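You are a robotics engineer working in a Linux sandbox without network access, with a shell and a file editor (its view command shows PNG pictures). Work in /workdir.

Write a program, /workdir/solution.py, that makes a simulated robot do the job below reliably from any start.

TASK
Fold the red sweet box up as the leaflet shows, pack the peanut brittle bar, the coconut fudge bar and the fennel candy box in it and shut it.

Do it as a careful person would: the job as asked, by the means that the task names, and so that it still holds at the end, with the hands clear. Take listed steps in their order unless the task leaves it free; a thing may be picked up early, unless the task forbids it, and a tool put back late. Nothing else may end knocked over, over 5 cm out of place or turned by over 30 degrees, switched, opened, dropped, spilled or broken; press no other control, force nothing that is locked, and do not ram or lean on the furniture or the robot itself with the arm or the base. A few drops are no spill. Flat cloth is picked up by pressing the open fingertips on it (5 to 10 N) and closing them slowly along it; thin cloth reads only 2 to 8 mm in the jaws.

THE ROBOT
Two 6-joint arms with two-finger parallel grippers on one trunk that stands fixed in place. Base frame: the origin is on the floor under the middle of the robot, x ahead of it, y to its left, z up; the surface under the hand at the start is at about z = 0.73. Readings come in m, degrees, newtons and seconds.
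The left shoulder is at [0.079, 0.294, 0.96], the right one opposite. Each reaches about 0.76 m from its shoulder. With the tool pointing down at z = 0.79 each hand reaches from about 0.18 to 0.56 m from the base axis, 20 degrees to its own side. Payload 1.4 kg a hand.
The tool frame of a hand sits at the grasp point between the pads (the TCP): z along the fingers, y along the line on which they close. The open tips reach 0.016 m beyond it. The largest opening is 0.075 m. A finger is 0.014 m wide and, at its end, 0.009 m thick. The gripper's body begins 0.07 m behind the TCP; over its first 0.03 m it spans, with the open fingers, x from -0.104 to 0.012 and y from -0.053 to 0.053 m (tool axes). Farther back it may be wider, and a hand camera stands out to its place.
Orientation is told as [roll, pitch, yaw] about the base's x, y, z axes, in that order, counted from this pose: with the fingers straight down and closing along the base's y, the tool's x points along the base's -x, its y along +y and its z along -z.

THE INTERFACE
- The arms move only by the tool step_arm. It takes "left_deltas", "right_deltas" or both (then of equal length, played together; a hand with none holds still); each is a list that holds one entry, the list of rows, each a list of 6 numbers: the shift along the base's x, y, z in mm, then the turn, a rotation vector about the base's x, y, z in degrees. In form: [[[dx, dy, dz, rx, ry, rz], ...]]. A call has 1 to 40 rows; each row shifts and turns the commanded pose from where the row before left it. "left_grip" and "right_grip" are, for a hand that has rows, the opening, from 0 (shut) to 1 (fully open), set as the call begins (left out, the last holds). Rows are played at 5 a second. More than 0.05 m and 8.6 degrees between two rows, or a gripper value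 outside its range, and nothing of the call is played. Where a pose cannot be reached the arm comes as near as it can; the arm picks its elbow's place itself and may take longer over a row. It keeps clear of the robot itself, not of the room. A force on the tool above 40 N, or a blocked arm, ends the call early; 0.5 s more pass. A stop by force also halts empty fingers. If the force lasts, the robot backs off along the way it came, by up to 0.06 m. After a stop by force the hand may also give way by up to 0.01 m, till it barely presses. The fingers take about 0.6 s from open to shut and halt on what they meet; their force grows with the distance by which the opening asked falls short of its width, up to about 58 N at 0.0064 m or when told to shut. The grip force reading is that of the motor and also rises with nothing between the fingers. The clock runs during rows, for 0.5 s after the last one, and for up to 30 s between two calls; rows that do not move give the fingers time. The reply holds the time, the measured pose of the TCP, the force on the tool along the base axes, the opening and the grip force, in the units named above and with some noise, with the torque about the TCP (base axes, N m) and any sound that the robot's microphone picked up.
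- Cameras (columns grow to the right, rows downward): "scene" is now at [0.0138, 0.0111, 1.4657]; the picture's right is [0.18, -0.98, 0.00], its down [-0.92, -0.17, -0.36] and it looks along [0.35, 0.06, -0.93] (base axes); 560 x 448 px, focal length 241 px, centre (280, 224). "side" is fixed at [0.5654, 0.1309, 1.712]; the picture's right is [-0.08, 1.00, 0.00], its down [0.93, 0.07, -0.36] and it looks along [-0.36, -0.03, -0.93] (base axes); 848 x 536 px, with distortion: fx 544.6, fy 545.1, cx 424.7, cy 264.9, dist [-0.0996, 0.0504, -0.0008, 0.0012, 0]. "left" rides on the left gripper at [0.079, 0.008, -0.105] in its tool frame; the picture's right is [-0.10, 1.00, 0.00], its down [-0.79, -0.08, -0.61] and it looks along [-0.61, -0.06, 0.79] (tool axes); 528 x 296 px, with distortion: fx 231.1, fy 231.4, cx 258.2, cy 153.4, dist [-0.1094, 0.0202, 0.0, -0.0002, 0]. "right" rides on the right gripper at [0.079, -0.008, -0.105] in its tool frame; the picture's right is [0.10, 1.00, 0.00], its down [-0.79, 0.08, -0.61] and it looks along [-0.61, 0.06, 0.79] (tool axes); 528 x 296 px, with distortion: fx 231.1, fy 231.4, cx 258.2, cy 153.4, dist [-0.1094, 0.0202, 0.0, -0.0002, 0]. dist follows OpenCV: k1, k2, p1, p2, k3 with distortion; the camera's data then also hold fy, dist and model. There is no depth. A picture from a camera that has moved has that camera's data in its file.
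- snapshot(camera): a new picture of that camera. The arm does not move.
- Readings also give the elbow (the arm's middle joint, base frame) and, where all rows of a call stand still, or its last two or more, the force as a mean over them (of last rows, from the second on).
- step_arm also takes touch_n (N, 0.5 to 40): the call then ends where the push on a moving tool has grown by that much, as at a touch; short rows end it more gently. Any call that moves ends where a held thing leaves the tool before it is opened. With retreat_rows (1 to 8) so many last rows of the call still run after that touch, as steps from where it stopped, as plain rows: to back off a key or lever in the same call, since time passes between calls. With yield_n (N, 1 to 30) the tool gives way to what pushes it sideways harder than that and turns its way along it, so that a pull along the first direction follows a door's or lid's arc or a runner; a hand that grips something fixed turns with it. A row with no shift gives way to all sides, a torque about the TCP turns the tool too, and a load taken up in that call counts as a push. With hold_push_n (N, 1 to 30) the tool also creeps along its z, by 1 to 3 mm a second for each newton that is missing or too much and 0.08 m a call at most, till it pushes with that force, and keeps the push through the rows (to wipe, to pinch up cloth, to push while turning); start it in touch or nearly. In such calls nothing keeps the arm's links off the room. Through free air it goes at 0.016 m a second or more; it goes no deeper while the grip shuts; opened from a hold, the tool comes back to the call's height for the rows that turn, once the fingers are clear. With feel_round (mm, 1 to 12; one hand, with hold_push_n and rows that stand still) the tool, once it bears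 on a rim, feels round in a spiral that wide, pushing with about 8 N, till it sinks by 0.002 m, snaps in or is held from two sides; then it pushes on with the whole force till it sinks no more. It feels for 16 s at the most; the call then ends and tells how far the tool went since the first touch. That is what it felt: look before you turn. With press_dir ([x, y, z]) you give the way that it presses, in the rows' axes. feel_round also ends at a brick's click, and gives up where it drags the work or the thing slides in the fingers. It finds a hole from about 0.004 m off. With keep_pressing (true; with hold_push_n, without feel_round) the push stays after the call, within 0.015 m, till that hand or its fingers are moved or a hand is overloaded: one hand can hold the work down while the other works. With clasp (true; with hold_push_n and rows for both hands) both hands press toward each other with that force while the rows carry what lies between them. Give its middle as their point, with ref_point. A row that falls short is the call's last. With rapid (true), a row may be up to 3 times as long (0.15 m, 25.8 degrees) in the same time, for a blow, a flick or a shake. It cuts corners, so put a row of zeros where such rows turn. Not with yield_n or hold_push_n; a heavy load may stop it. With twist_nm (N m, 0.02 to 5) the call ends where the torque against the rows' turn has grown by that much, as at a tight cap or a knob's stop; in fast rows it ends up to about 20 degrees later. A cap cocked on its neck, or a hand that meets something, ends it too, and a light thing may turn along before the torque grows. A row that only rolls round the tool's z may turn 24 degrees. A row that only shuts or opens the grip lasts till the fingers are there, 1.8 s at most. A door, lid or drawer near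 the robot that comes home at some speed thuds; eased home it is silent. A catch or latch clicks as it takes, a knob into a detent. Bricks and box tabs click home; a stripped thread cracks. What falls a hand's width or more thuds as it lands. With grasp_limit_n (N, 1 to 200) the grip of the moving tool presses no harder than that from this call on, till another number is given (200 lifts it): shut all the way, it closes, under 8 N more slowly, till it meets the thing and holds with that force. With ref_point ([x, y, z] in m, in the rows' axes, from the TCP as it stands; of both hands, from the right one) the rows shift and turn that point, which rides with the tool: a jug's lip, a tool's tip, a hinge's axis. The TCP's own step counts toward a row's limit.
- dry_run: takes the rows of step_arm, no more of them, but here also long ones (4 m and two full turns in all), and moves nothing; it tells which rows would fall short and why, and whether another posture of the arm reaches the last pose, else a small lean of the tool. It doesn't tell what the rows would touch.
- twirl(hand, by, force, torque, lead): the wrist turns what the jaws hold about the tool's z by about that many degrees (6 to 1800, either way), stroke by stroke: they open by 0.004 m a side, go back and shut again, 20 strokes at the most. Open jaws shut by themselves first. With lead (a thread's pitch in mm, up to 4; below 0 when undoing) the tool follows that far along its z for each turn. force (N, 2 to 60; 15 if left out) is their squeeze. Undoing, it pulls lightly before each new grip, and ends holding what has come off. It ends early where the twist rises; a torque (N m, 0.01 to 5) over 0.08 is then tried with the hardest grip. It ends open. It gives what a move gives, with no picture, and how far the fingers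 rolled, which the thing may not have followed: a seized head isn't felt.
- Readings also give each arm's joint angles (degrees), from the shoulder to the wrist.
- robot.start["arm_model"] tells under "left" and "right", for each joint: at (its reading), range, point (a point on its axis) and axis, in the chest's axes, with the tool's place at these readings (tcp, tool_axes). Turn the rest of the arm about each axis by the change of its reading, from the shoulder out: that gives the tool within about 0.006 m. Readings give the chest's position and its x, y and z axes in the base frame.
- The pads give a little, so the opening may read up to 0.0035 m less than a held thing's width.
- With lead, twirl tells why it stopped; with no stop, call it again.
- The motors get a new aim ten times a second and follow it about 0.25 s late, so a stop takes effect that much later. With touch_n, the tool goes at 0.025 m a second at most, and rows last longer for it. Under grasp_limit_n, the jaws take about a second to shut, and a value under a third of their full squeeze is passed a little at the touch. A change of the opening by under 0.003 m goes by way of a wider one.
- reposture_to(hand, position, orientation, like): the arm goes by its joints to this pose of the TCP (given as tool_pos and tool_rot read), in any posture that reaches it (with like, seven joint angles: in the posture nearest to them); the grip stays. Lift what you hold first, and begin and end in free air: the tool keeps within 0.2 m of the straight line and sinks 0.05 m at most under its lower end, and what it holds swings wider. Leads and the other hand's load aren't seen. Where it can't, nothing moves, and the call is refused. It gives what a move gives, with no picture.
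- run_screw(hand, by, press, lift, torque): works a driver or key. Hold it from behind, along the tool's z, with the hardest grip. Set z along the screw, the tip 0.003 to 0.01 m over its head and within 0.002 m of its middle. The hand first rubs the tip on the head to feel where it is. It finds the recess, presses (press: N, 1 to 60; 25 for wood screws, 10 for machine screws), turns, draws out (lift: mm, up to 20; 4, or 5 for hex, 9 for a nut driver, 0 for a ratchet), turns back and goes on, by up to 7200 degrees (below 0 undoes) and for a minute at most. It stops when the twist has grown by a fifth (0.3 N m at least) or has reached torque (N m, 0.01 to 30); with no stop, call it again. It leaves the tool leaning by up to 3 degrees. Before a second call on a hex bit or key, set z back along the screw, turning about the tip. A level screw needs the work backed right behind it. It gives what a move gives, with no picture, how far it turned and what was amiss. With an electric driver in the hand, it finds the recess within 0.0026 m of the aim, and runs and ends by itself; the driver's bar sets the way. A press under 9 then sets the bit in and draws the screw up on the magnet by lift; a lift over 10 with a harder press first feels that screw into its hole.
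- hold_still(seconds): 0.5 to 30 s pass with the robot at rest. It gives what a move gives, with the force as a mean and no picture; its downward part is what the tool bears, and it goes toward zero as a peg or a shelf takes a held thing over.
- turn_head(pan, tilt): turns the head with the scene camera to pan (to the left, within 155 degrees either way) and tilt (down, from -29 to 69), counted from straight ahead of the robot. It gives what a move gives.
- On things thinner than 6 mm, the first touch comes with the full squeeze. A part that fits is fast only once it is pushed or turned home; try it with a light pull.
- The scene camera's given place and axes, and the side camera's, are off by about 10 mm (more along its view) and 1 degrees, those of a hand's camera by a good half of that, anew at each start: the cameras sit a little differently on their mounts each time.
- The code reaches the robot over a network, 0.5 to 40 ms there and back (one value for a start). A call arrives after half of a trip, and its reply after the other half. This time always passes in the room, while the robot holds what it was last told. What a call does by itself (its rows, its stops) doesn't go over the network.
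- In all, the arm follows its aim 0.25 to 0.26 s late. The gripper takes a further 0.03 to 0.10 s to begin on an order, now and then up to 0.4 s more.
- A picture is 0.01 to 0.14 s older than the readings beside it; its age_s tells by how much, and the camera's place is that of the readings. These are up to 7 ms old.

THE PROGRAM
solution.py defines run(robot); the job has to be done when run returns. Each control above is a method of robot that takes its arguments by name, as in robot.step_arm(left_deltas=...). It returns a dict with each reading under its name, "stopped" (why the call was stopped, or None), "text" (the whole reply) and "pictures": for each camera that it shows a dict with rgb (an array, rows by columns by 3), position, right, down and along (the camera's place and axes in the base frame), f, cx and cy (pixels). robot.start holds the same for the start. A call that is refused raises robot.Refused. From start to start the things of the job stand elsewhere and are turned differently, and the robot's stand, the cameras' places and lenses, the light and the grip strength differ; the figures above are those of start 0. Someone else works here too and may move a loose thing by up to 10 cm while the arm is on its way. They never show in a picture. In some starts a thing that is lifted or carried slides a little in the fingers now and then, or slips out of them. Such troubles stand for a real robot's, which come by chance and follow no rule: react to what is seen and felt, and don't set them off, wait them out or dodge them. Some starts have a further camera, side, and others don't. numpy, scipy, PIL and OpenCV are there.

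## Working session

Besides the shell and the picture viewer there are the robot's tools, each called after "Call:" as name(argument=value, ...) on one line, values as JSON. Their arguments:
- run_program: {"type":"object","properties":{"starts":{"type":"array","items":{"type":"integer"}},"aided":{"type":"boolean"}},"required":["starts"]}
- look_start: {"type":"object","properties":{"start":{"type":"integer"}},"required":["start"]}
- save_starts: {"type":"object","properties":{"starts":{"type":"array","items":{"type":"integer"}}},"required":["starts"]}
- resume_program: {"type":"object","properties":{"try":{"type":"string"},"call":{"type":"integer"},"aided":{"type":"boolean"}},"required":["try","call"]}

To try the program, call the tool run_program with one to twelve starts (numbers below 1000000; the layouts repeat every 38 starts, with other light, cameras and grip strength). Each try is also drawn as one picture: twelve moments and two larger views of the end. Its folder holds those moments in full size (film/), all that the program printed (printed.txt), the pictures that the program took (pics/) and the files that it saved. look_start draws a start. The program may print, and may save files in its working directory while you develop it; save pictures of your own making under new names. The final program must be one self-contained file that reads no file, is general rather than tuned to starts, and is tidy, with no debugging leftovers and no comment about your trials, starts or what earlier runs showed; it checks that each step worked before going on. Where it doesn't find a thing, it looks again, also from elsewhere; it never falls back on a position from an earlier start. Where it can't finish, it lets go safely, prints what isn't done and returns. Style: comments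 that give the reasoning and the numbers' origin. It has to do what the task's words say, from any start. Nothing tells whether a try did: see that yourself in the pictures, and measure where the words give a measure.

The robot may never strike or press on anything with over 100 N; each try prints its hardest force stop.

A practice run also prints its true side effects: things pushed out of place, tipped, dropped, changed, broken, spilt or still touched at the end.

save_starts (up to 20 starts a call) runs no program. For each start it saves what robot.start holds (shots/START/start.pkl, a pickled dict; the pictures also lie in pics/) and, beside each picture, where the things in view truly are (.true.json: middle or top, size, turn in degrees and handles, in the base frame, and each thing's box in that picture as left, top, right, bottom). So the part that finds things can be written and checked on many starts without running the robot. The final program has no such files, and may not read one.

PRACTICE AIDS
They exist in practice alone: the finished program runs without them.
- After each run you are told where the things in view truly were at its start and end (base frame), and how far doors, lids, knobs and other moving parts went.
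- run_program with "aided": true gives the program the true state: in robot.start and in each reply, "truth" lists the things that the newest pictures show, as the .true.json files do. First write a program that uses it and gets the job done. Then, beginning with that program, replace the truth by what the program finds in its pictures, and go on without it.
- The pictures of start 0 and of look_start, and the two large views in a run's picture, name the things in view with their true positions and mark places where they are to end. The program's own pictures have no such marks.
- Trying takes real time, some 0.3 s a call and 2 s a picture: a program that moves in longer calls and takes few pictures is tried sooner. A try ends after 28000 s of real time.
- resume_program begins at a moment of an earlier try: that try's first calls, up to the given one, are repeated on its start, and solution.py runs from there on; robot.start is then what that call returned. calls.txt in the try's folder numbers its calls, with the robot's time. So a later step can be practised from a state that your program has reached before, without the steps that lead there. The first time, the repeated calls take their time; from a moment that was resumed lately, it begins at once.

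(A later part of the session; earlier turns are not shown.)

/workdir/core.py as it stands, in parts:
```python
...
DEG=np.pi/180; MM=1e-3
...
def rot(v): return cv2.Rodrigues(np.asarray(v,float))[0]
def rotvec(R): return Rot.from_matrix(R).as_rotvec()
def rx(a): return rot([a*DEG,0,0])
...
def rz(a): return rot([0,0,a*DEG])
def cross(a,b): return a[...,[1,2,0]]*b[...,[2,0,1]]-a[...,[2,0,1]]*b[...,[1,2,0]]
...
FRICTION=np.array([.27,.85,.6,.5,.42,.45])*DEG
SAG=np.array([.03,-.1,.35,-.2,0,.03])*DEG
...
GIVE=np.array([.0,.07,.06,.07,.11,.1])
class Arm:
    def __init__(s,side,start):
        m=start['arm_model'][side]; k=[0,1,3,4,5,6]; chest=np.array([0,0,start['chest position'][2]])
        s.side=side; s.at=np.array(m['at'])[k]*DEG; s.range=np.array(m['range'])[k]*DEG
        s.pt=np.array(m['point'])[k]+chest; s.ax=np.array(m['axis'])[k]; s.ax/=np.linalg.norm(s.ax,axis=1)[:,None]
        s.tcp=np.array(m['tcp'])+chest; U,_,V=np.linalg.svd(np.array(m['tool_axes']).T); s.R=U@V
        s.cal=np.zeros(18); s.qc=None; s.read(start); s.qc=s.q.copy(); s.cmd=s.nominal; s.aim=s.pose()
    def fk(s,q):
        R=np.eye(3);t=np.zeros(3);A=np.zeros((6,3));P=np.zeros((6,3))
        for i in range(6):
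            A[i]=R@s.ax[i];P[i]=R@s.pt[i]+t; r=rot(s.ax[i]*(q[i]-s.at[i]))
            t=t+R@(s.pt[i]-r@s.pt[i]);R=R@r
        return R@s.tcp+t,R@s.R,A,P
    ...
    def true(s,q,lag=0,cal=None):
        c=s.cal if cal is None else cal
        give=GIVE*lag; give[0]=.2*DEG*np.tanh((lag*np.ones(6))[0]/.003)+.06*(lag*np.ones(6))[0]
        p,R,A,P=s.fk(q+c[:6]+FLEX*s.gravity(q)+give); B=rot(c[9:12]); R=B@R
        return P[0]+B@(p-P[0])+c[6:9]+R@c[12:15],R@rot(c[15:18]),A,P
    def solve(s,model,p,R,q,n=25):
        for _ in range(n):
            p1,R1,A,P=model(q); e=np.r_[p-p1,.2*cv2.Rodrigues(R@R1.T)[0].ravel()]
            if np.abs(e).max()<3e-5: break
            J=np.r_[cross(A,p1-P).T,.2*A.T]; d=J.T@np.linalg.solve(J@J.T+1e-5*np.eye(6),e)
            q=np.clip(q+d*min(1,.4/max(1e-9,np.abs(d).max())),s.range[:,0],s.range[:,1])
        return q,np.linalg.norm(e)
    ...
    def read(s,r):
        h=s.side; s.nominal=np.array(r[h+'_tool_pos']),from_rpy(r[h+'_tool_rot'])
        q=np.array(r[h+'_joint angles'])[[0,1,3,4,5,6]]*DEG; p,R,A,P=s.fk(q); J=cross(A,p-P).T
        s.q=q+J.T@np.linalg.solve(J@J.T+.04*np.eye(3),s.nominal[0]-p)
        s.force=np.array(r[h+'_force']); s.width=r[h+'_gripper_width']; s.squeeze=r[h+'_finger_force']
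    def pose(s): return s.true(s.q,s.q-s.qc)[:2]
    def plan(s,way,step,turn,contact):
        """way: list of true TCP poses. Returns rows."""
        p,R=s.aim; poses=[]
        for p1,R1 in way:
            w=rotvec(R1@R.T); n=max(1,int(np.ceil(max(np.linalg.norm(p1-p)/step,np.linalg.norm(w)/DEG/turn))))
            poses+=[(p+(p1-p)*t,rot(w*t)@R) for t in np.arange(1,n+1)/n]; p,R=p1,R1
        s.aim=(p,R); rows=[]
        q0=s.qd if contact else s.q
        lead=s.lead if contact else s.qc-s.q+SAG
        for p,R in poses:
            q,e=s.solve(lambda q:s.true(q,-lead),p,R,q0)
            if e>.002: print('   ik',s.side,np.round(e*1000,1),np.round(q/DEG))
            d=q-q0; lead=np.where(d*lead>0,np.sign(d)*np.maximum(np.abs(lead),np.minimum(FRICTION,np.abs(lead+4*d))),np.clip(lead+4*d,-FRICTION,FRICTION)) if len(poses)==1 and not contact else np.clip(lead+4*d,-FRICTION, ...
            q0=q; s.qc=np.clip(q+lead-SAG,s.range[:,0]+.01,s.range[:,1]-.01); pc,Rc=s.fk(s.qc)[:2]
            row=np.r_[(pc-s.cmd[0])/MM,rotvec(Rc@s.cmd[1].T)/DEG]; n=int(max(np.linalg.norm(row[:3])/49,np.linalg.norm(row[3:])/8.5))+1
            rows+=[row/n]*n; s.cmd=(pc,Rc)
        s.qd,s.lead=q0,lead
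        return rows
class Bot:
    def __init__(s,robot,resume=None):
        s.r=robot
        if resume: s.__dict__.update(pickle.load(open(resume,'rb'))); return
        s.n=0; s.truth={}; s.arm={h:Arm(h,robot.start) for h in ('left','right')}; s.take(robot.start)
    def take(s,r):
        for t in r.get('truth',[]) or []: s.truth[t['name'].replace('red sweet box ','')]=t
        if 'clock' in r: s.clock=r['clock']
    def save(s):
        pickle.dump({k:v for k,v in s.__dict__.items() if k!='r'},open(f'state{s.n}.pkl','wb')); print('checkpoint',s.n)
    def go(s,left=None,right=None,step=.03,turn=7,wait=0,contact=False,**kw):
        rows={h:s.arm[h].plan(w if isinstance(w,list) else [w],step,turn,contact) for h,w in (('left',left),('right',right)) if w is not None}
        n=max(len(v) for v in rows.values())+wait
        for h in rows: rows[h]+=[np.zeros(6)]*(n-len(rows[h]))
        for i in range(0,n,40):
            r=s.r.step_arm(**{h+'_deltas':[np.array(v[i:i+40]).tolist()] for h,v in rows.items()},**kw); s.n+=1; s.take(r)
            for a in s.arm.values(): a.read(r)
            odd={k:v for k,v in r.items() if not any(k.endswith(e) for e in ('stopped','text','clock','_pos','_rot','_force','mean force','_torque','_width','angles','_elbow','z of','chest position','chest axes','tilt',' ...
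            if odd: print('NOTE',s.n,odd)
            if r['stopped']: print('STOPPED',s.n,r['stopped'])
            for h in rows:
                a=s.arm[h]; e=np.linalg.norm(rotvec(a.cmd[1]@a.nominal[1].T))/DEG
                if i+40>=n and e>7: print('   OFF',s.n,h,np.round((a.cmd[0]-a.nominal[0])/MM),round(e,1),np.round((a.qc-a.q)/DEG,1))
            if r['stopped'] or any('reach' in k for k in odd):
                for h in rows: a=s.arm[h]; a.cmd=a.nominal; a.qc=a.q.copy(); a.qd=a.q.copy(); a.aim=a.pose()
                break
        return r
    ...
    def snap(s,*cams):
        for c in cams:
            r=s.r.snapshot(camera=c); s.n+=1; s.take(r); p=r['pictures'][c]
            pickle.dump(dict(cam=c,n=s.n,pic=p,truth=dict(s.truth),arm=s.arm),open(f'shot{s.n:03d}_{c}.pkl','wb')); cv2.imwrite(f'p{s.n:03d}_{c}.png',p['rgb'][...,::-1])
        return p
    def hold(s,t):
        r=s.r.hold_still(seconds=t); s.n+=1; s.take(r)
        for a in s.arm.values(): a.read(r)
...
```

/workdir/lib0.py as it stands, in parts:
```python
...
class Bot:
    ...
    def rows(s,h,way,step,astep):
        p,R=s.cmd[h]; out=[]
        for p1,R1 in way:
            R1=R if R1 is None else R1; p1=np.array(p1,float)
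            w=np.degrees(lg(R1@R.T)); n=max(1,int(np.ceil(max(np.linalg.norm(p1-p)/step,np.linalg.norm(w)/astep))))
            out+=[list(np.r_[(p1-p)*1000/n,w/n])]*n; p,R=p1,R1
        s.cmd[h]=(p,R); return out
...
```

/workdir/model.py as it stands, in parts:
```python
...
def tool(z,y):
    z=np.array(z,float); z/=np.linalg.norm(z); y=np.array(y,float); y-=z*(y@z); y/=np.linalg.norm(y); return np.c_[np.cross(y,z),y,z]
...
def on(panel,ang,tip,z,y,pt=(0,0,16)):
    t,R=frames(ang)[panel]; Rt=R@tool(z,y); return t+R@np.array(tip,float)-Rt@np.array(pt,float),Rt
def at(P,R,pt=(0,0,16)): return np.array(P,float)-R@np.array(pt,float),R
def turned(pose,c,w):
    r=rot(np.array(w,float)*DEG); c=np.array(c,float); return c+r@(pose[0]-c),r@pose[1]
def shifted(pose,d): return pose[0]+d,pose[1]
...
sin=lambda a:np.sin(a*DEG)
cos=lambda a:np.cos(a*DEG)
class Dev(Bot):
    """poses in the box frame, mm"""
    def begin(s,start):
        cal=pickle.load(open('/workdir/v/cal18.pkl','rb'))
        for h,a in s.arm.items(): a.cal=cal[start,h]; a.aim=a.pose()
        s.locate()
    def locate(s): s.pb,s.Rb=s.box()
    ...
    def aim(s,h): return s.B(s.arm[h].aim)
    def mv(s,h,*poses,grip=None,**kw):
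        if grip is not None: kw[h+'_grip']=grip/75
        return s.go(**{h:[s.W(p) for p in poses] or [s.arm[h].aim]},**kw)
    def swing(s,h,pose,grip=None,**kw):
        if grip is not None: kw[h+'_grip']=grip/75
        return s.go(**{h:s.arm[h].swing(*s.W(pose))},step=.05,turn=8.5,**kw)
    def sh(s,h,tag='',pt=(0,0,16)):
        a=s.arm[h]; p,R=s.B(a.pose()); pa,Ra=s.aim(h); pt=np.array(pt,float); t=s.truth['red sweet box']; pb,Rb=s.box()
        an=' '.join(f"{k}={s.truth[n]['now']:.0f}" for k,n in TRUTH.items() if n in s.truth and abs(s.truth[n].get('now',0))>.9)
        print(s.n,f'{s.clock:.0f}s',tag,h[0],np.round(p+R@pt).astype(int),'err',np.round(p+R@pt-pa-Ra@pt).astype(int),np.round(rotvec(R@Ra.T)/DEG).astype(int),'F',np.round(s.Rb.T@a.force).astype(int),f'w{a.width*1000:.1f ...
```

```bash
cd /workdir && python3 - <<'E'
s=open('core.py').read()
a=s.index("    def plan(s"); b=s.index("class Bot")
s=s[:a]+'''    def plan(s,way,step,turn,contact,push=None):
        """way: list of true TCP poses; push=(force, tool point) is reached at the end. Returns rows."""
        p,R=s.aim; poses=[]
        for p1,R1 in way:
            w=rotvec(R1@R.T); n=max(1,int(np.ceil(max(np.linalg.norm(p1-p)/step,np.linalg.norm(w)/DEG/turn)-1e-6)))
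            poses+=[(p+(p1-p)*t,rot(w*t)@R) for t in np.arange(1,n+1)/n]; p,R=p1,R1
        s.aim=(p,R); rows=[]; old=s.push; new=old if push is None else push; s.push=new
        n=int(np.linalg.norm(new[0]-old[0])/4); poses+=[poses[-1]]*(n-len(poses))
        contact=contact or old[0].any()
        q0=s.qd if contact else s.q
        lead=s.lead if contact else s.qc-s.q+SAG
        for i,(p,R) in enumerate(poses):
            t=(i+1)/len(poses); _,_,A,P=s.fk(q0)
            load=sum(k*cross(A,p+R@pt-P)@F for k,(F,pt) in ((1-t,old),(t,new)))/STIFF
            q,e=s.solve(lambda q:s.true(q,-lead-load),p,R,q0)
            if e>.002: print('   ik',s.side,np.round(e*1000,1),np.round(q/DEG))
            lead=np.clip(lead+4*(q-q0),-FRICTION,FRICTION)
            q0=q; s.qc=np.clip(q+lead+load-SAG,s.range[:,0]+.01,s.range[:,1]-.01); pc,Rc=s.fk(s.qc)[:2]
            row=np.r_[(pc-s.cmd[0])/MM,rotvec(Rc@s.cmd[1].T)/DEG]; n=int(max(np.linalg.norm(row[:3])/49,np.linalg.norm(row[3:])/8.5))+1
            rows+=[row/n]*n; s.cmd=(pc,Rc)
        s.qd,s.lead=q0,lead
        return rows
'''+s[b:]
s=s.replace("class Arm:","STIFF=np.array([72,65,80,12,12.5,12.5])\nclass Arm:")
s=s.replace("s.cal=np.zeros(18);","s.push=(np.zeros(3),np.zeros(3)); s.cal=np.zeros(18);")
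s=s.replace("contact=False,**kw):\n        rows={h:s.arm[h].plan(w if isinstance(w,list) else [w],step,turn,contact)","contact=False,push=None,**kw):\n        rows={h:s.arm[h].plan(w if isinstance(w,list) else [w],step,turn,contact,push)")
s=s.replace("'truth','pictures'))}","'truth','pictures','so far'))}")
s=s.replace("a.qd=a.q.copy(); a.aim=a.pose()\n                break","a.qd=a.q.copy(); a.aim=a.pose(); a.push=(np.zeros(3),np.zeros(3)); a.lead=np.zeros(6)\n                if not s.lenient: raise Stop\n                break")
s=s.replace("class Bot:\n","class Stop(Exception): pass\nclass Bot:\n    lenient=False\n")
s=s.replace("if odd: print('NOTE',s.n,odd)","if odd and not r['stopped']: print('NOTE',s.n,odd)")
open('core.py','w').write(s)
s=open('model.py').read()
s=s.replace("def mv(s,h,*poses,grip=None,**kw):\n","def mv(s,h,*poses,grip=None,F=None,pt=(0,0,16),**kw):\n        if F is not None: kw['push']=(s.Rb@np.array((0,0,-F) if np.isscalar(F) else F,float),np.array(pt)*MM)\n")
s+='''def guard(f):
    def run(robot):
        try: f(robot)
        except Stop: print('ABORT')
    return run
'''
open('model.py','w').write(s)
E
cat > solution.py <<'E'
import sys; sys.path.insert(0,'/workdir')
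from model import *
@guard
def run(robot):
    b=Dev(robot); b.begin(3); h='right'
    ph=30; R=tool((-sin(ph),0,-cos(ph)),(0,-1,0)); A=(5,37.5,16); Bf=(5,-37.5,16); X=55
    b.swing(h,at((X,-128,30),rx(6)@R,A)); b.mv(h,at((X,-128,8),rx(6)@R,A),at((X,-128,2),rx(6)@R,A),step=.006)
    b.mv(h,at((X,-128,0),rx(6)@R,A),F=5,pt=A); b.sh(h,'A down',A)
    b.mv(h,at((X,-128,0),rx(2.3)@R,A),F=20,pt=(5,-12,16)); b.sh(h,'B down',A)
    b.mv(h,grip=0,grasp_limit_n=10,wait=5); b.sh(h,'shut',A); b.save()
    w=b.arm[h].width*1000; Bf=(5,-w/2-9,16); p,Rr=b.aim(h); c=p+Rr@Bf
    for t in (15,30,45):
        b.mv(h,*[turned((p,Rr),c,(-u,0,0)) for u in np.linspace(t-15+5,t,3)],turn=3,F=18,pt=Bf); b.sh(h,f'tilt {t}',Bf)
    b.snap('side'); b.hold(3)
    b.mv(h,grip=75,wait=3,F=0); b.sh(h,'open')
    b.mv(h,shifted(b.aim(h),(0,0,30)),shifted(b.aim(h),(0,0,100)),step=.02); b.sh(h,'up'); b.locate(); b.save()
    ph=20; X=35
    pin=lambda a,r=22:on('front',{'front':a},(X,-59-r,1.5),(-sin(ph),cos(ph),0),(0,0,-1))
    b.swing(h,shifted(pin(68,30),(0,-14,50)),grip=65); b.mv(h,shifted(pin(68,28),(0,-14,0)),step=.012); b.sh(h,'round')
    b.mv(h,pin(68,24),grip=0,grasp_limit_n=50,step=.004,wait=4); b.sh(h,'pinched')
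    b.mv(h,pin(80,26),pin(90,26)); b.sh(h,'upright')
    b.pb=np.array([.39,-.11,.73]); b.Rb=rz(-130)
    b.mv(h,pin(90,26),step=.008,turn=3); b.sh(h,'carried'); b.save()
    for a in (120,145):
        b.mv(h,*[pin(u,24) for u in np.linspace(a-20,a,5)],turn=5,F=6); b.sh(h,f'fold {a}')
    b.snap('side'); b.hold(10); b.sh(h,'held')
    b.mv(h,*[pin(u,24) for u in np.linspace(140,87,11)],turn=5,F=1); b.sh(h,'back'); b.save()
    b.mv(h,grip=30,wait=3,F=0); b.sh(h,'open')
E
```

```text
(no output)
```

Call:
run_program(starts=[3], aided=true)

```text
start 3: the program ran to its end; ended at 9 s after 5 calls; force stops 1, the hardest at 40 N; side effects: sweet box is still touched; picture: runs/023_start3/film.png
truly, at the start (base frame, m): red sweet box middle [0.414, -0.085, 0.731], turned -94.0 degrees; peanut brittle bar middle [0.222, 0.152, 0.738], turned 72.0 degrees; red sweet box inside top [0.418, -0.085, 0.733], turned -94.0 degrees; coconut fudge bar middle [0.377, 0.342, 0.738], turned -89.0 degrees; fennel candy box middle [0.375, 0.215, 0.739], turned -135.0 degrees; red sweet box front wall middle [0.323, -0.079, 0.731], turned to 0.0 degrees (shut 90.0, open 0.0); red sweet box right front ear middle [0.316, -0.195, 0.731], turned to -0.0 degrees (shut 90.0, open 0.0); red sweet box left front ear middle [0.332, 0.037, 0.731], turned to -0.0 degrees (shut 90.0, open 0.0); red sweet box right outer wall middle [0.405, -0.211, 0.731], turned to -0.0 degrees (shut 90.0, open 0.0); red sweet box left outer wall middle [0.422, 0.041, 0.731], turned to -0.0 degrees (shut 90.0, open 0.0); red sweet box right wall top middle [0.403, -0.246, 0.731], turned to 0.0 degrees (shut 90.0, open 0.0); red sweet box back wall middle [0.505, -0.091, 0.731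], turned to -0.0 degrees (shut 90.0, open 0.0); red sweet box left wall top middle [0.425, 0.077, 0.731], turned to 0.0 degrees (shut 90.0, open 0.0); red sweet box right inner wall middle [0.4, -0.282, 0.731], turned to 0.0 degrees (shut 90.0, open 0.0); red sweet box right back ear middle [0.496, -0.207, 0.731], turned to 0.0 degrees (shut 90.0, open 0.0); red sweet box left back ear middle [0.512, 0.025, 0.731], turned to 0.0 degrees (shut 90.0, open 0.0)
truly, at the end (base frame, m): red sweet box middle [0.414, -0.084, 0.732], turned -94.0 degrees; peanut brittle bar middle [0.222, 0.152, 0.738], turned 72.0 degrees; red sweet box inside top [0.418, -0.085, 0.733], turned -94.0 degrees; coconut fudge bar middle [0.377, 0.342, 0.738], turned -89.0 degrees; fennel candy box middle [0.375, 0.215, 0.739], turned -135.0 degrees; red sweet box right front ear middle [0.316, -0.194, 0.732], turned to 0.0 degrees (shut 90.0, open 0.0); red sweet box front wall middle [0.323, -0.078, 0.732], turned to 0.1 degrees (shut 90.0, open 0.0); red sweet box right outer wall middle [0.406, -0.21, 0.732], turned to 0.0 degrees (shut 90.0, open 0.0); red sweet box right wall top middle [0.403, -0.246, 0.732], turned to -0.0 degrees (shut 90.0, open 0.0); red sweet box right inner wall middle [0.401, -0.281, 0.732], turned to -0.0 degrees (shut 90.0, open 0.0); red sweet box left front ear middle [0.332, 0.038, 0.732], turned to 0.0 degrees (shut 90.0, open 0.0); red sweet box right back ear middle [0.496, -0.207, 0.732], turned to 0.0 degrees (shut 90.0, open 0.0); red sweet box back wall middle [0.506, -0.091, 0.732], turned to -0.0 degrees (shut 90.0, open 0.0); red sweet box left outer wall middle [0.423, 0.041, 0.732], turned to 0.0 degrees (shut 90.0, open 0.0); red sweet box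 left wall top middle [0.426, 0.077, 0.732], turned to -0.0 degrees (shut 90.0, open 0.0); red sweet box left back ear middle [0.512, 0.025, 0.732], turned to 0.0 degrees (shut 90.0, open 0.0)
truly, parts that move: red sweet box front wall turns from 90 (shut) to 0 (open) degrees: 0 at the start, 0 to 0.1 on the way, 0.1 at the end; red sweet box right front ear turns from 90 (shut) to 0 (open) degrees: -0 at the start, -0 to -0 on the way, 0 at the end; red sweet box left front ear turns from 90 (shut) to 0 (open) degrees: -0 at the start, -0 to -0 on the way, 0 at the end; red sweet box right outer wall turns from 90 (shut) to 0 (open) degrees: -0 at the start, -0 to -0 on the way, 0 at the end; red sweet box left outer wall turns from 90 (shut) to 0 (open) degrees: -0 at the start, -0 to -0 on the way, 0 at the end; red sweet box right wall top turns from 90 (shut) to 0 (open) degrees: 0 at the start, 0 to 0 on the way, -0 at the end; red sweet box back wall turns from 90 (shut) to 0 (open) degrees: -0 at the start, -0 to -0 on the way, -0 at the end; red sweet box left wall top turns from 90 (shut) to 0 (open) degrees: 0 at the start, 0 to 0 on the way, -0 at the end
3 7s A down r [  55 -130    1] err [ 0 -2  1] [-1  0  0] F [ 2  1 14] w74.9/0  | box [0 0 1] 0.0 0
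   OFF 4 right [-59. -39. -33.] 15.4 [-0.2  5.5  2.4  6.9  2.7  0.9]
4 8s B down r [  56 -133   -2] err [ 1 -5 -2] [-1  0  0] F [ 1 -4 27] w74.8/0  | box [0 0 1] 0.0 0
STOPPED 5 stopped in row 1 (right hand): the force on the tool passed its limit at 40 N (the readings are from after the stop); the commanded pose is now the measured one
   OFF 5 right [-67. -43. -39.] 17.5 [-0.2  6.5  2.6  7.6  3.   1.3]
ABORT
```

```bash
cd /workdir && sed -i "s/if i+40>=n and e>7:/if i+40>=n and e>7 and not a.push[0].any():/" core.py && cat > solution.py <<'E'
import sys; sys.path.insert(0,'/workdir')
from model import *
@guard
def run(robot):
    b=Dev(robot); b.begin(3); h='right'; b.lenient=True
    for ph in (0,25):
      for N,G,lift in ((12,10,2.3),(8,6,2.3),(8,10,2.3),(12,6,2.3),(12,10,3.5),(5,4,2.3)):
        b.locate(); R=tool((-sin(ph),0,-cos(ph)),(0,-1,0)); A=(5*(ph>0),37.5,16); X=45
        b.swing(h,at((X,-128,20),rx(6)@R,A),grip=75); b.mv(h,at((X,-128,8),rx(6)@R,A),at((X,-128,2),rx(6)@R,A),step=.006)
        b.mv(h,at((X,-128,0),rx(6)@R,A),F=3,pt=A)
        b.mv(h,at((X,-128,0),rx(lift)@R,A),F=N,pt=(A[0],-8,16)); print(ph,N,G,lift); b.sh(h,'  B down',A)
        b.mv(h,grip=0,grasp_limit_n=G,wait=5); b.sh(h,'  shut',A)
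        w=b.arm[h].width*1000; Bf=(A[0],-w/2-9,16); p,Rr=b.aim(h); c=p+Rr@Bf
        b.mv(h,*[turned((p,Rr),c,(-u,0,0)) for u in (3,6,9)],turn=3,F=N,pt=Bf); b.sh(h,'  tilt',A)
        b.mv(h,grip=75,wait=2,F=0); b.mv(h,shifted(b.aim(h),(0,0,20)))
E
```

```text
(no output)
```

Call:
run_program(starts=[3], aided=true)

```text
start 3: the program ran to its end; ended at 122 s after 96 calls; force stops 0; side effects: none; picture: runs/024_start3/film.png
truly, at the start (base frame, m): red sweet box middle [0.414, -0.085, 0.731], turned -94.0 degrees; peanut brittle bar middle [0.222, 0.152, 0.738], turned 72.0 degrees; red sweet box inside top [0.418, -0.085, 0.733], turned -94.0 degrees; coconut fudge bar middle [0.377, 0.342, 0.738], turned -89.0 degrees; fennel candy box middle [0.375, 0.215, 0.739], turned -135.0 degrees; red sweet box front wall middle [0.323, -0.079, 0.731], turned to 0.0 degrees (shut 90.0, open 0.0); red sweet box right front ear middle [0.316, -0.195, 0.731], turned to -0.0 degrees (shut 90.0, open 0.0); red sweet box left front ear middle [0.332, 0.037, 0.731], turned to -0.0 degrees (shut 90.0, open 0.0); red sweet box right outer wall middle [0.405, -0.211, 0.731], turned to -0.0 degrees (shut 90.0, open 0.0); red sweet box left outer wall middle [0.422, 0.041, 0.731], turned to -0.0 degrees (shut 90.0, open 0.0); red sweet box right wall top middle [0.403, -0.246, 0.731], turned to 0.0 degrees (shut 90.0, open 0.0); red sweet box back wall middle [0.505, -0.091, 0.731], turned to -0.0 degrees (shut 90.0, open 0.0); red sweet box left wall top middle [0.425, 0.077, 0.731], turned to 0.0 degrees (shut 90.0, open 0.0); red sweet box right inner wall middle [0.4, -0.282, 0.731], turned to 0.0 degrees (shut 90.0, open 0.0); red sweet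 box right back ear middle [0.496, -0.207, 0.731], turned to 0.0 degrees (shut 90.0, open 0.0); red sweet box left back ear middle [0.512, 0.025, 0.731], turned to 0.0 degrees (shut 90.0, open 0.0)
truly, at the end (base frame, m): red sweet box middle [0.416, -0.084, 0.732], turned -94.0 degrees; peanut brittle bar middle [0.222, 0.152, 0.738], turned 72.0 degrees; red sweet box inside top [0.42, -0.085, 0.733], turned -94.0 degrees; coconut fudge bar middle [0.377, 0.342, 0.738], turned -89.0 degrees; fennel candy box middle [0.375, 0.215, 0.739], turned -135.0 degrees; red sweet box front wall middle [0.325, -0.078, 0.732], turned to 0.0 degrees (shut 90.0, open 0.0); red sweet box right front ear middle [0.318, -0.193, 0.732], turned to 0.0 degrees (shut 90.0, open 0.0); red sweet box right outer wall middle [0.407, -0.21, 0.732], turned to 0.0 degrees (shut 90.0, open 0.0); red sweet box right wall top middle [0.404, -0.246, 0.732], turned to -0.0 degrees (shut 90.0, open 0.0); red sweet box left front ear middle [0.335, 0.038, 0.732], turned to 0.0 degrees (shut 90.0, open 0.0); red sweet box right inner wall middle [0.401, -0.281, 0.732], turned to -0.0 degrees (shut 90.0, open 0.0); red sweet box back wall middle [0.508, -0.091, 0.731], turned to -0.0 degrees (shut 90.0, open 0.0); red sweet box right back ear middle [0.497, -0.207, 0.732], turned to 0.0 degrees (shut 90.0, open 0.0); red sweet box left outer wall middle [0.426, 0.041, 0.732], turned to 0.1 degrees (shut 90.0, open 0.0); red sweet box left wall top middle [0.429, 0.077, 0.732], turned to -0.1 degrees (shut 90.0, open 0.0); red sweet box left back ear middle [0.515, 0.025, 0.732], turned to 0.0 degrees (shut 90.0, open 0.0)
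truly, parts that move: red sweet box front wall turns from 90 (shut) to 0 (open) degrees: 0 at the start, 0 to 10.2 on the way, 0 at the end; red sweet box right front ear turns from 90 (shut) to 0 (open) degrees: -0 at the start, -0 to -0 on the way, 0 at the end; red sweet box left front ear turns from 90 (shut) to 0 (open) degrees: -0 at the start, -0 to -0 on the way, 0 at the end; red sweet box right outer wall turns from 90 (shut) to 0 (open) degrees: -0 at the start, -0 to 0.2 on the way, 0 at the end; red sweet box left outer wall turns from 90 (shut) to 0 (open) degrees: -0 at the start, -0 to 0.1 on the way, 0.1 at the end; red sweet box right wall top turns from 90 (shut) to 0 (open) degrees: 0 at the start, 0 to 0 on the way, -0 at the end; red sweet box back wall turns from 90 (shut) to 0 (open) degrees: -0 at the start, -0.1 to -0 on the way, -0 at the end; red sweet box left wall top turns from 90 (shut) to 0 (open) degrees: 0 at the start, -0.1 to 0 on the way, -0.1 at the end
1 -1 13] w74.8/0  | box [0 0 2] 0.0 0
37 52s   shut r [  44 -131    1] err [-1 -3  1] [-2  0  0] F [-1 -1 11] w62.2/5  | box [ 0 -2  2] 0.0 0
38 53s   tilt r [  45 -131   11] err [ 0 -3 -2] [-1  0  0] F [-1 -2 14] w61.3/10 front=8 | box [ 0 -2  1] 0.0 0
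0 5 4 2.3
44 59s   B down r [  45 -129    1] err [ 0 -1  1] [-1 -1  0] F [ 2 -2  6] w74.8/0  | box [0 0 2] 0.0 0
45 62s   shut r [  45 -130    1] err [ 0 -2  1] [-1 -1  0] F [ 0 -2  7] w60.7/4  | box [0 0 2] 0.0 0
46 63s   tilt r [  46 -130   12] err [ 1 -2  0] [-1  0  0] F [ 2 -4  6] w60.1/0  | box [0 0 1] 0.0 0
25 12 10 2.3
52 70s   B down r [  45 -129    1] err [ 0 -1  1] [-1  0  0] F [ 2 -3 18] w74.9/0  | box [0 0 1] 0.0 0
53 72s   shut r [  45 -127    1] err [0 1 1] [0 0 0] F [ 1 -2 16] w68.3/8  | box [ 0 -1  2] 0.0 0
54 73s   tilt r [  46 -127   13] err [1 1 0] [-1  0  0] F [ 0 -2 15] w67.7/6 front=10 | box [ 0 -1  1] 0.0 0
25 8 6 2.3
60 80s   B down r [  46 -128    1] err [1 0 1] [-1  0  0] F [ 1 -2 13] w75.1/0  | box [0 0 1] 0.0 0
61 81s   shut r [  45 -127    1] err [0 1 1] [0 0 0] F [ 1 -4 13] w67.9/8  | box [0 0 2] -0.2 0
62 82s   tilt r [  46 -127   12] err [ 1  1 -1] [0 0 0] F [ 1 -2  8] w67.8/6 front=10 | box [0 0 1] -0.2 0
25 8 10 2.3
68 89s   B down r [  46 -128    1] err [1 0 1] [-1  0  0] F [ 2 -4 12] w74.5/0  | box [0 0 1] 0.0 0
69 90s   shut r [  46 -127    1] err [1 1 1] [-1 -1  0] F [ 1 -3 13] w68.2/10  | box [ 0 -1  2] 0.0 0
70 92s   tilt r [  47 -127   12] err [ 2  0 -1] [0 0 0] F [ 2 -3 10] w67.8/7 front=10 | box [ 0 -1  1] 0.0 0
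25 12 6 2.3
76 98s   B down r [  46 -129    1] err [ 1 -1  1] [-1  0  0] F [ 0 -4 19] w74.4/0  | box [0 0 1] 0.0 0
77 100s   shut r [  46 -128    1] err [1 0 1] [-1  0  0] F [ 1 -4 21] w63.3/5  | box [0 0 2] 0.0 0
78 101s   tilt r [  46 -129   12] err [ 1 -1  0] [-1  0  0] F [ 1 -2 15] w63.2/4 front=9 | box [0 0 1] 0.0 0
25 12 10 3.5
84 108s   B down r [  46 -128    0] err [1 0 0] [-2  0 -1] F [ 1 -2 17] w74.7/0  | box [0 0 1] 0.0 0
85 110s   shut r [  45 -128    0] err [0 0 0] [-2  0  0] F [ 2 -2 19] w66.5/9  | box [ 0 -2  2] 0.0 0
86 111s   tilt r [  46 -129   11] err [ 1 -1 -2] [-1 -1  0] F [ 1 -4 15] w66.2/7 front=9 | box [ 0 -2  1] 0.0 0
25 5 4 2.3
92 117s   B down r [  46 -128    1] err [1 0 1] [0 0 0] F [ 1 -3  9] w74.8/0  | box [0 0 1] 0.0 0
93 119s   shut r [  45 -127    1] err [0 1 1] [-1  0  0] F [ 1 -4 11] w66.8/6  | box [-1  0  2] 0.0 0
94 120s   tilt r [  46 -127   11] err [ 1  1 -1] [0 0 0] F [ 1 -5  9] w66.2/4 front=9 | box [-1  0  1] 0.0 0
```

```bash
cd /workdir && cut -c1-150 runs/024_start3/printed.txt
```

```text
0 12 10 2.3
4 7s   B down r [  44 -129    0] err [-1 -1  0] [-1  0  0] F [ 1 -3 16] w74.9/0  | box [0 0 1] 0.0 0
5 14s   shut r [  44 -128    0] err [-1  0  0] [-1  0  0] F [ 0 -2 15] w67.8/6  | box [ 0 -1  2] -0.2 0
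6 15s   tilt r [  45 -128   12] err [ 0  0 -1] [ 0 -1  0] F [ 0 -3 14] w65.4/10 front=10 | box [ 0 -1  1] -0.2 0
0 8 6 2.3
12 21s   B down r [  44 -129    1] err [-1 -1  1] [-1  0  0] F [ 3 -4 10] w74.9/0  | box [0 0 1] 0.0 0
13 23s   shut r [  44 -127    1] err [-1  1  1] [-1  0  0] F [ 0 -2 11] w67.1/5  | box [0 0 2] 0.0 0
14 24s   tilt r [  45 -127   11] err [ 0  0 -1] [ 0 -1  0] F [ 2 -4 10] w66.9/4 front=9 | box [0 0 1] 0.0 0
0 8 10 2.3
20 30s   B down r [  45 -129    1] err [ 0 -1  1] [-1  0  0] F [ 2 -4 11] w74.8/0  | box [0 0 1] 0.0 0
21 32s   shut r [  44 -128    1] err [-1  0  1] [-1  0  0] F [-1 -3 12] w62.9/7  | box [0 1 2] -0.2 0
22 33s   tilt r [  45 -128   11] err [ 0  0 -1] [0 0 0] F [ 1 -4  9] w62.5/6 front=9 | box [0 1 1] -0.2 0
0 12 6 2.3
28 40s   B down r [  45 -129    0] err [ 0 -1  0] [-1  0  1] F [ 1 -2 15] w74.3/0  | box [0 0 1] 0.0 0
29 41s   shut r [  45 -127    0] err [0 1 0] [-1  0  0] F [ 0 -1 15] w67.5/6  | box [ 0 -1  2] 0.0 0
30 43s   tilt r [  45 -127   11] err [ 0  1 -1] [ 0 -1  1] F [ 0 -3 14] w67.2/5 front=9 | box [ 0 -1  1] 0.0 0
0 12 10 3.5
36 49s   B down r [  44 -130    0] err [-1 -2  0] [-2  0  0] F [ 1 -1 13] w74.8/0  | box [0 0 2] 0.0 0
37 52s   shut r [  44 -131    1] err [-1 -3  1] [-2  0  0] F [-1 -1 11] w62.2/5  | box [ 0 -2  2] 0.0 0
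38 53s   tilt r [  45 -131   11] err [ 0 -3 -2] [-1  0  0] F [-1 -2 14] w61.3/10 front=8 | box [ 0 -2  1] 0.0 0
0 5 4 2.3
44 59s   B down r [  45 -129    1] err [ 0 -1  1] [-1 -1  0] F [ 2 -2  6] w74.8/0  | box [0 0 2] 0.0 0
45 62s   shut r [  45 -130    1] err [ 0 -2  1] [-1 -1  0] F [ 0 -2  7] w60.7/4  | box [0 0 2] 0.0 0
46 63s   tilt r [  46 -130   12] err [ 1 -2  0] [-1  0  0] F [ 2 -4  6] w60.1/0  | box [0 0 1] 0.0 0
25 12 10 2.3
52 70s   B down r [  45 -129    1] err [ 0 -1  1] [-1  0  0] F [ 2 -3 18] w74.9/0  | box [0 0 1] 0.0 0
53 72s   shut r [  45 -127    1] err [0 1 1] [0 0 0] F [ 1 -2 16] w68.3/8  | box [ 0 -1  2] 0.0 0
54 73s   tilt r [  46 -127   13] err [1 1 0] [-1  0  0] F [ 0 -2 15] w67.7/6 front=10 | box [ 0 -1  1] 0.0 0
25 8 6 2.3
60 80s   B down r [  46 -128    1] err [1 0 1] [-1  0  0] F [ 1 -2 13] w75.1/0  | box [0 0 1] 0.0 0
61 81s   shut r [  45 -127    1] err [0 1 1] [0 0 0] F [ 1 -4 13] w67.9/8  | box [0 0 2] -0.2 0
62 82s   tilt r [  46 -127   12] err [ 1  1 -1] [0 0 0] F [ 1 -2  8] w67.8/6 front=10 | box [0 0 1] -0.2 0
25 8 10 2.3
68 89s   B down r [  46 -128    1] err [1 0 1] [-1  0  0] F [ 2 -4 12] w74.5/0  | box [0 0 1] 0.0 0
69 90s   shut r [  46 -127    1] err [1 1 1] [-1 -1  0] F [ 1 -3 13] w68.2/10  | box [ 0 -1  2] 0.0 0
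70 92s   tilt r [  47 -127   12] err [ 2  0 -1] [0 0 0] F [ 2 -3 10] w67.8/7 front=10 | box [ 0 -1  1] 0.0 0
25 12 6 2.3
76 98s   B down r [  46 -129    1] err [ 1 -1  1] [-1  0  0] F [ 0 -4 19] w74.4/0  | box [0 0 1] 0.0 0
77 100s   shut r [  46 -128    1] err [1 0 1] [-1  0  0] F [ 1 -4 21] w63.3/5  | box [0 0 2] 0.0 0
78 101s   tilt r [  46 -129   12] err [ 1 -1  0] [-1  0  0] F [ 1 -2 15] w63.2/4 front=9 | box [0 0 1] 0.0 0
25 12 10 3.5
84 108s   B down r [  46 -128    0] err [1 0 0] [-2  0 -1] F [ 1 -2 17] w74.7/0  | box [0 0 1] 0.0 0
85 110s   shut r [  45 -128    0] err [0 0 0] [-2  0  0] F [ 2 -2 19] w66.5/9  | box [ 0 -2  2] 0.0 0
86 111s   tilt r [  46 -129   11] err [ 1 -1 -2] [-1 -1  0] F [ 1 -4 15] w66.2/7 front=9 | box [ 0 -2  1] 0.0 0
25 5 4 2.3
92 117s   B down r [  46 -128    1] err [1 0 1] [0 0 0] F [ 1 -3  9] w74.8/0  | box [0 0 1] 0.0 0
93 119s   shut r [  45 -127    1] err [0 1 1] [-1  0  0] F [ 1 -4 11] w66.8/6  | box [-1  0  2] 0.0 0
94 120s   tilt r [  46 -127   11] err [ 1  1 -1] [0 0 0] F [ 1 -5  9] w66.2/4 front=9 | box [-1  0  1] 0.0 0
```

```bash
cd /workdir
cat > solution.py <<'E'
import sys; sys.path.insert(0,'/workdir')
from model import *
@guard
def run(robot):
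    b=Dev(robot); b.begin(3); h='right'
    ph=30; R=tool((-sin(ph),0,-cos(ph)),(0,-1,0)); A=(5,37.5,16); X=55
    b.swing(h,at((X,-128,30),rx(6)@R,A)); b.mv(h,at((X,-128,8),rx(6)@R,A),at((X,-128,2),rx(6)@R,A),step=.006)
    b.mv(h,at((X,-128,0),rx(6)@R,A),F=3,pt=A)
    b.mv(h,at((X,-128,0),rx(2.3)@R,A),F=13,pt=(5,-8,16)); b.sh(h,'B down',A)
    b.mv(h,grip=0,grasp_limit_n=8,wait=5); b.sh(h,'shut',A); b.save()
    w=b.arm[h].width*1000; Bf=(5,-w/2-9,16); p,Rr=b.aim(h); c=p+Rr@Bf
    for t in (15,30,45):
        b.mv(h,*[turned((p,Rr),c,(-u,0,0)) for u in np.linspace(t-15+5,t,3)],turn=3,F=13,pt=Bf); b.sh(h,f'tilt {t}',Bf)
    b.snap('side'); b.hold(3)
    b.mv(h,grip=75,wait=3,F=0); b.sh(h,'open')
    b.mv(h,shifted(b.aim(h),(0,0,30)),shifted(b.aim(h),(0,0,100)),step=.02); b.sh(h,'up'); b.locate(); b.save()
    ph=20; X=35
    pin=lambda a,r=22:on('front',{'front':a},(X,-59-r,1.5),(-sin(ph),cos(ph),0),(0,0,-1))
    b.swing(h,shifted(pin(68,30),(0,-14,50)),grip=65); b.mv(h,shifted(pin(68,28),(0,-14,0)),step=.012); b.sh(h,'round')
    b.mv(h,pin(68,24),grip=0,grasp_limit_n=50,step=.004,wait=4); b.sh(h,'pinched')
    b.mv(h,pin(80,26),pin(90,26)); b.sh(h,'upright')
    b.pb=np.array([.39,-.11,.73]); b.Rb=rz(-130)
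    b.mv(h,pin(90,26),step=.008,turn=3); b.sh(h,'carried'); b.save()
    for a in (120,145):
        b.mv(h,*[pin(u,24) for u in np.linspace(a-20,a,5)],turn=5,F=6); b.sh(h,f'fold {a}')
    b.snap('side'); b.hold(10); b.sh(h,'held')
    b.mv(h,*[pin(u,24) for u in np.linspace(140,87,11)],turn=5,F=1); b.sh(h,'back'); b.save()
    b.mv(h,grip=30,wait=3,F=0); b.sh(h,'open')
E
```

```text
(no output)
```

Call:
run_program(starts=[3], aided=true)

```text
start 3: the program ran to its end; ended at 55 s after 23 calls; force stops 0; side effects: none; picture: runs/025_start3/film.png
truly, at the start (base frame, m): red sweet box middle [0.414, -0.085, 0.731], turned -94.0 degrees; peanut brittle bar middle [0.222, 0.152, 0.738], turned 72.0 degrees; red sweet box inside top [0.418, -0.085, 0.733], turned -94.0 degrees; coconut fudge bar middle [0.377, 0.342, 0.738], turned -89.0 degrees; fennel candy box middle [0.375, 0.215, 0.739], turned -135.0 degrees; red sweet box front wall middle [0.323, -0.079, 0.731], turned to 0.0 degrees (shut 90.0, open 0.0); red sweet box right front ear middle [0.316, -0.195, 0.731], turned to -0.0 degrees (shut 90.0, open 0.0); red sweet box left front ear middle [0.332, 0.037, 0.731], turned to -0.0 degrees (shut 90.0, open 0.0); red sweet box right outer wall middle [0.405, -0.211, 0.731], turned to -0.0 degrees (shut 90.0, open 0.0); red sweet box left outer wall middle [0.422, 0.041, 0.731], turned to -0.0 degrees (shut 90.0, open 0.0); red sweet box right wall top middle [0.403, -0.246, 0.731], turned to 0.0 degrees (shut 90.0, open 0.0); red sweet box back wall middle [0.505, -0.091, 0.731], turned to -0.0 degrees (shut 90.0, open 0.0); red sweet box left wall top middle [0.425, 0.077, 0.731], turned to 0.0 degrees (shut 90.0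, open 0.0); red sweet box right inner wall middle [0.4, -0.282, 0.731], turned to 0.0 degrees (shut 90.0, open 0.0); red sweet box right back ear middle [0.496, -0.207, 0.731], turned to 0.0 degrees (shut 90.0, open 0.0); red sweet box left back ear middle [0.512, 0.025, 0.731], turned to 0.0 degrees (shut 90.0, open 0.0)
truly, at the end (base frame, m): red sweet box middle [0.407, -0.084, 0.732], turned -95.0 degrees; peanut brittle bar middle [0.222, 0.152, 0.738], turned 72.0 degrees; red sweet box inside top [0.411, -0.085, 0.733], turned -95.0 degrees; coconut fudge bar middle [0.377, 0.342, 0.738], turned -89.0 degrees; fennel candy box middle [0.375, 0.215, 0.739], turned -135.0 degrees; red sweet box front wall middle [0.316, -0.076, 0.733], turned to 2.3 degrees (shut 90.0, open 0.0); red sweet box right front ear middle [0.307, -0.192, 0.733], turned to 0.0 degrees (shut 90.0, open 0.0); red sweet box right outer wall middle [0.396, -0.21, 0.732], turned to 0.0 degrees (shut 90.0, open 0.0); red sweet box left front ear middle [0.327, 0.039, 0.733], turned to 0.0 degrees (shut 90.0, open 0.0); red sweet box right wall top middle [0.392, -0.246, 0.732], turned to -0.0 degrees (shut 90.0, open 0.0); red sweet box left outer wall middle [0.418, 0.041, 0.732], turned to 0.0 degrees (shut 90.0, open 0.0); red sweet box back wall middle [0.498, -0.092, 0.732], turned to -0.3 degrees (shut 90.0, open 0.0); red sweet box right inner wall middle [0.389, -0.281, 0.732], turned to -0.0 degrees (shut 90.0, open 0.0); red sweet box right back ear middle [0.486, -0.208, 0.732], turned to 0.0 degrees (shut 90.0, open 0.0); red sweet box left wall top middle [0.421, 0.077, 0.732], turned to -0.0 degrees (shut 90.0, open 0.0); red sweet box left back ear middle [0.507, 0.024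, 0.732], turned to 0.0 degrees (shut 90.0, open 0.0)
truly, parts that move: red sweet box front wall turns from 90 (shut) to 0 (open) degrees: 0 at the start, 0 to 16.4 on the way, 2.3 at the end; red sweet box right front ear turns from 90 (shut) to 0 (open) degrees: -0 at the start, -0 to -0 on the way, 0 at the end; red sweet box left front ear turns from 90 (shut) to 0 (open) degrees: -0 at the start, -0 to -0 on the way, 0 at the end; red sweet box right outer wall turns from 90 (shut) to 0 (open) degrees: -0 at the start, -0 to -0 on the way, 0 at the end; red sweet box left outer wall turns from 90 (shut) to 0 (open) degrees: -0 at the start, -0 to 0.1 on the way, 0 at the end; red sweet box right wall top turns from 90 (shut) to 0 (open) degrees: 0 at the start, 0 to 0 on the way, -0 at the end; red sweet box back wall turns from 90 (shut) to 0 (open) degrees: -0 at the start, -0.4 to -0 on the way, -0.3 at the end; red sweet box left wall top turns from 90 (shut) to 0 (open) degrees: 0 at the start, 0 to 0 on the way, -0 at the end
4 8s B down r [  56 -129    0] err [ 1 -1  0] [-1  0  0] F [ 1 -4 20] w74.7/0  | box [0 0 1] 0.0 0
5 9s shut r [  56 -127    0] err [1 1 0] [-1  0  0] F [ 3 -4 20] w67.8/10  | box [ 0 -1  2] -0.2 0
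checkpoint 5
6 11s tilt 15 r [ 57 -47   1] err [ 2  1 -2] [0 0 0] F [ 0 -3 15] w67.4/6 front=16 | box [ 0 -1  1] -0.2 0
7 13s tilt 30 r [ 58 -42  -4] err [ 3  6 -7] [0 0 0] F [0 2 9] w47.3/0 front=2 | box [ 0 -3  1] -0.5 0
8 15s tilt 45 r [ 59 -41 -16] err [  4   7 -19] [1 0 0] F [-1 -4  5] w16.6/0 front=2 | box [ 1 -8  1] -0.9 0
11 20s open r [ 51 -82  37] err [ 0 -4  3] [-2  0 -1] F [ 0  0 -1] w75.2/0 front=3 | box [ 1 -9  2] -1.1 0
12 22s up r [ 51 -75 134] err [0 2 0] [1 0 0] F [ 0 -1 -2] w75.2/0 front=3 | box [ 1 -9  2] -1.1 0
checkpoint 12
14 28s round r [ 37 -84  26] err [ 2  0 -2] [ 0 -1  0] F [-1  0  3] w64.9/0 front=3 | box [0 0 2] 0.0 0
15 30s pinched r [ 33 -65  23] err [-2  3  0] [0 0 0] F [ 2 -1  1] w0.0/47 front=3 | box [0 0 2] 0.0 0
16 32s upright r [ 34 -59  26] err [-1  0 -1] [0 0 0] F [ 2 -3  1] w0.0/46 front=3 | box [0 0 2] 0.0 0
17 35s carried r [ 35 -59  28] err [0 0 0] [0 0 0] F [-2  1 -1] w0.0/46 front=3 | box [-29  -5   2] 35.0 0
checkpoint 17
18 37s fold 120 r [ 48 -47   9] err [ 13   0 -13] [ 1 -3  0] F [ 4 -4  3] w0.0/46 front=3 | box [-29  -5   2] 35.0 0
19 38s fold 145 r [ 48 -45   9] err [13 -5 -6] [-1 -3  1] F [ 3 -3  6] w0.0/46  | box [-29  -5   2] 35.0 0
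21 49s held r [ 48 -44   9] err [13 -5 -6] [-1 -3  1] F [ 3 -3  6] w0.0/46  | box [-29  -5   2] 35.0 0
22 54s back r [ 39 -60  23] err [ 4  0 -2] [ 0 -1  0] F [-2  1 -1] w0.0/46 front=2 | box [-31  -4   2] 35.0 0
checkpoint 22
23 55s open r [ 35 -61  26] err [ 0 -1  0] [0 0 0] F [-2  1 -1] w29.9/0 front=2 | box [-31  -4   2] 35.0 0
```

```bash
cd /workdir && python3 - <<'E'
s=open('solution.py').read()
s=s.replace("for t in (15,30,45):\n        b.mv(h,*[turned((p,Rr),c,(-u,0,0)) for u in np.linspace(t-15+5,t,3)],turn=3,F=13,pt=Bf); b.sh(h,f'tilt {t}',Bf)",
"for t0,t,G in ((0,8,8),(8,20,15),(20,32,15),(32,45,15)):\n        b.mv(h,*[turned((p,Rr),c,(-u,0,0)) for u in np.linspace(t0,t,4)[1:]],turn=5,F=18,pt=Bf,grip=0,grasp_limit_n=G); b.sh(h,f'tilt {t}',Bf)\n    if b.truth['front wall']['now']<25: return")
open('solution.py','w').write(s)
E
```

```text
(no output)
```

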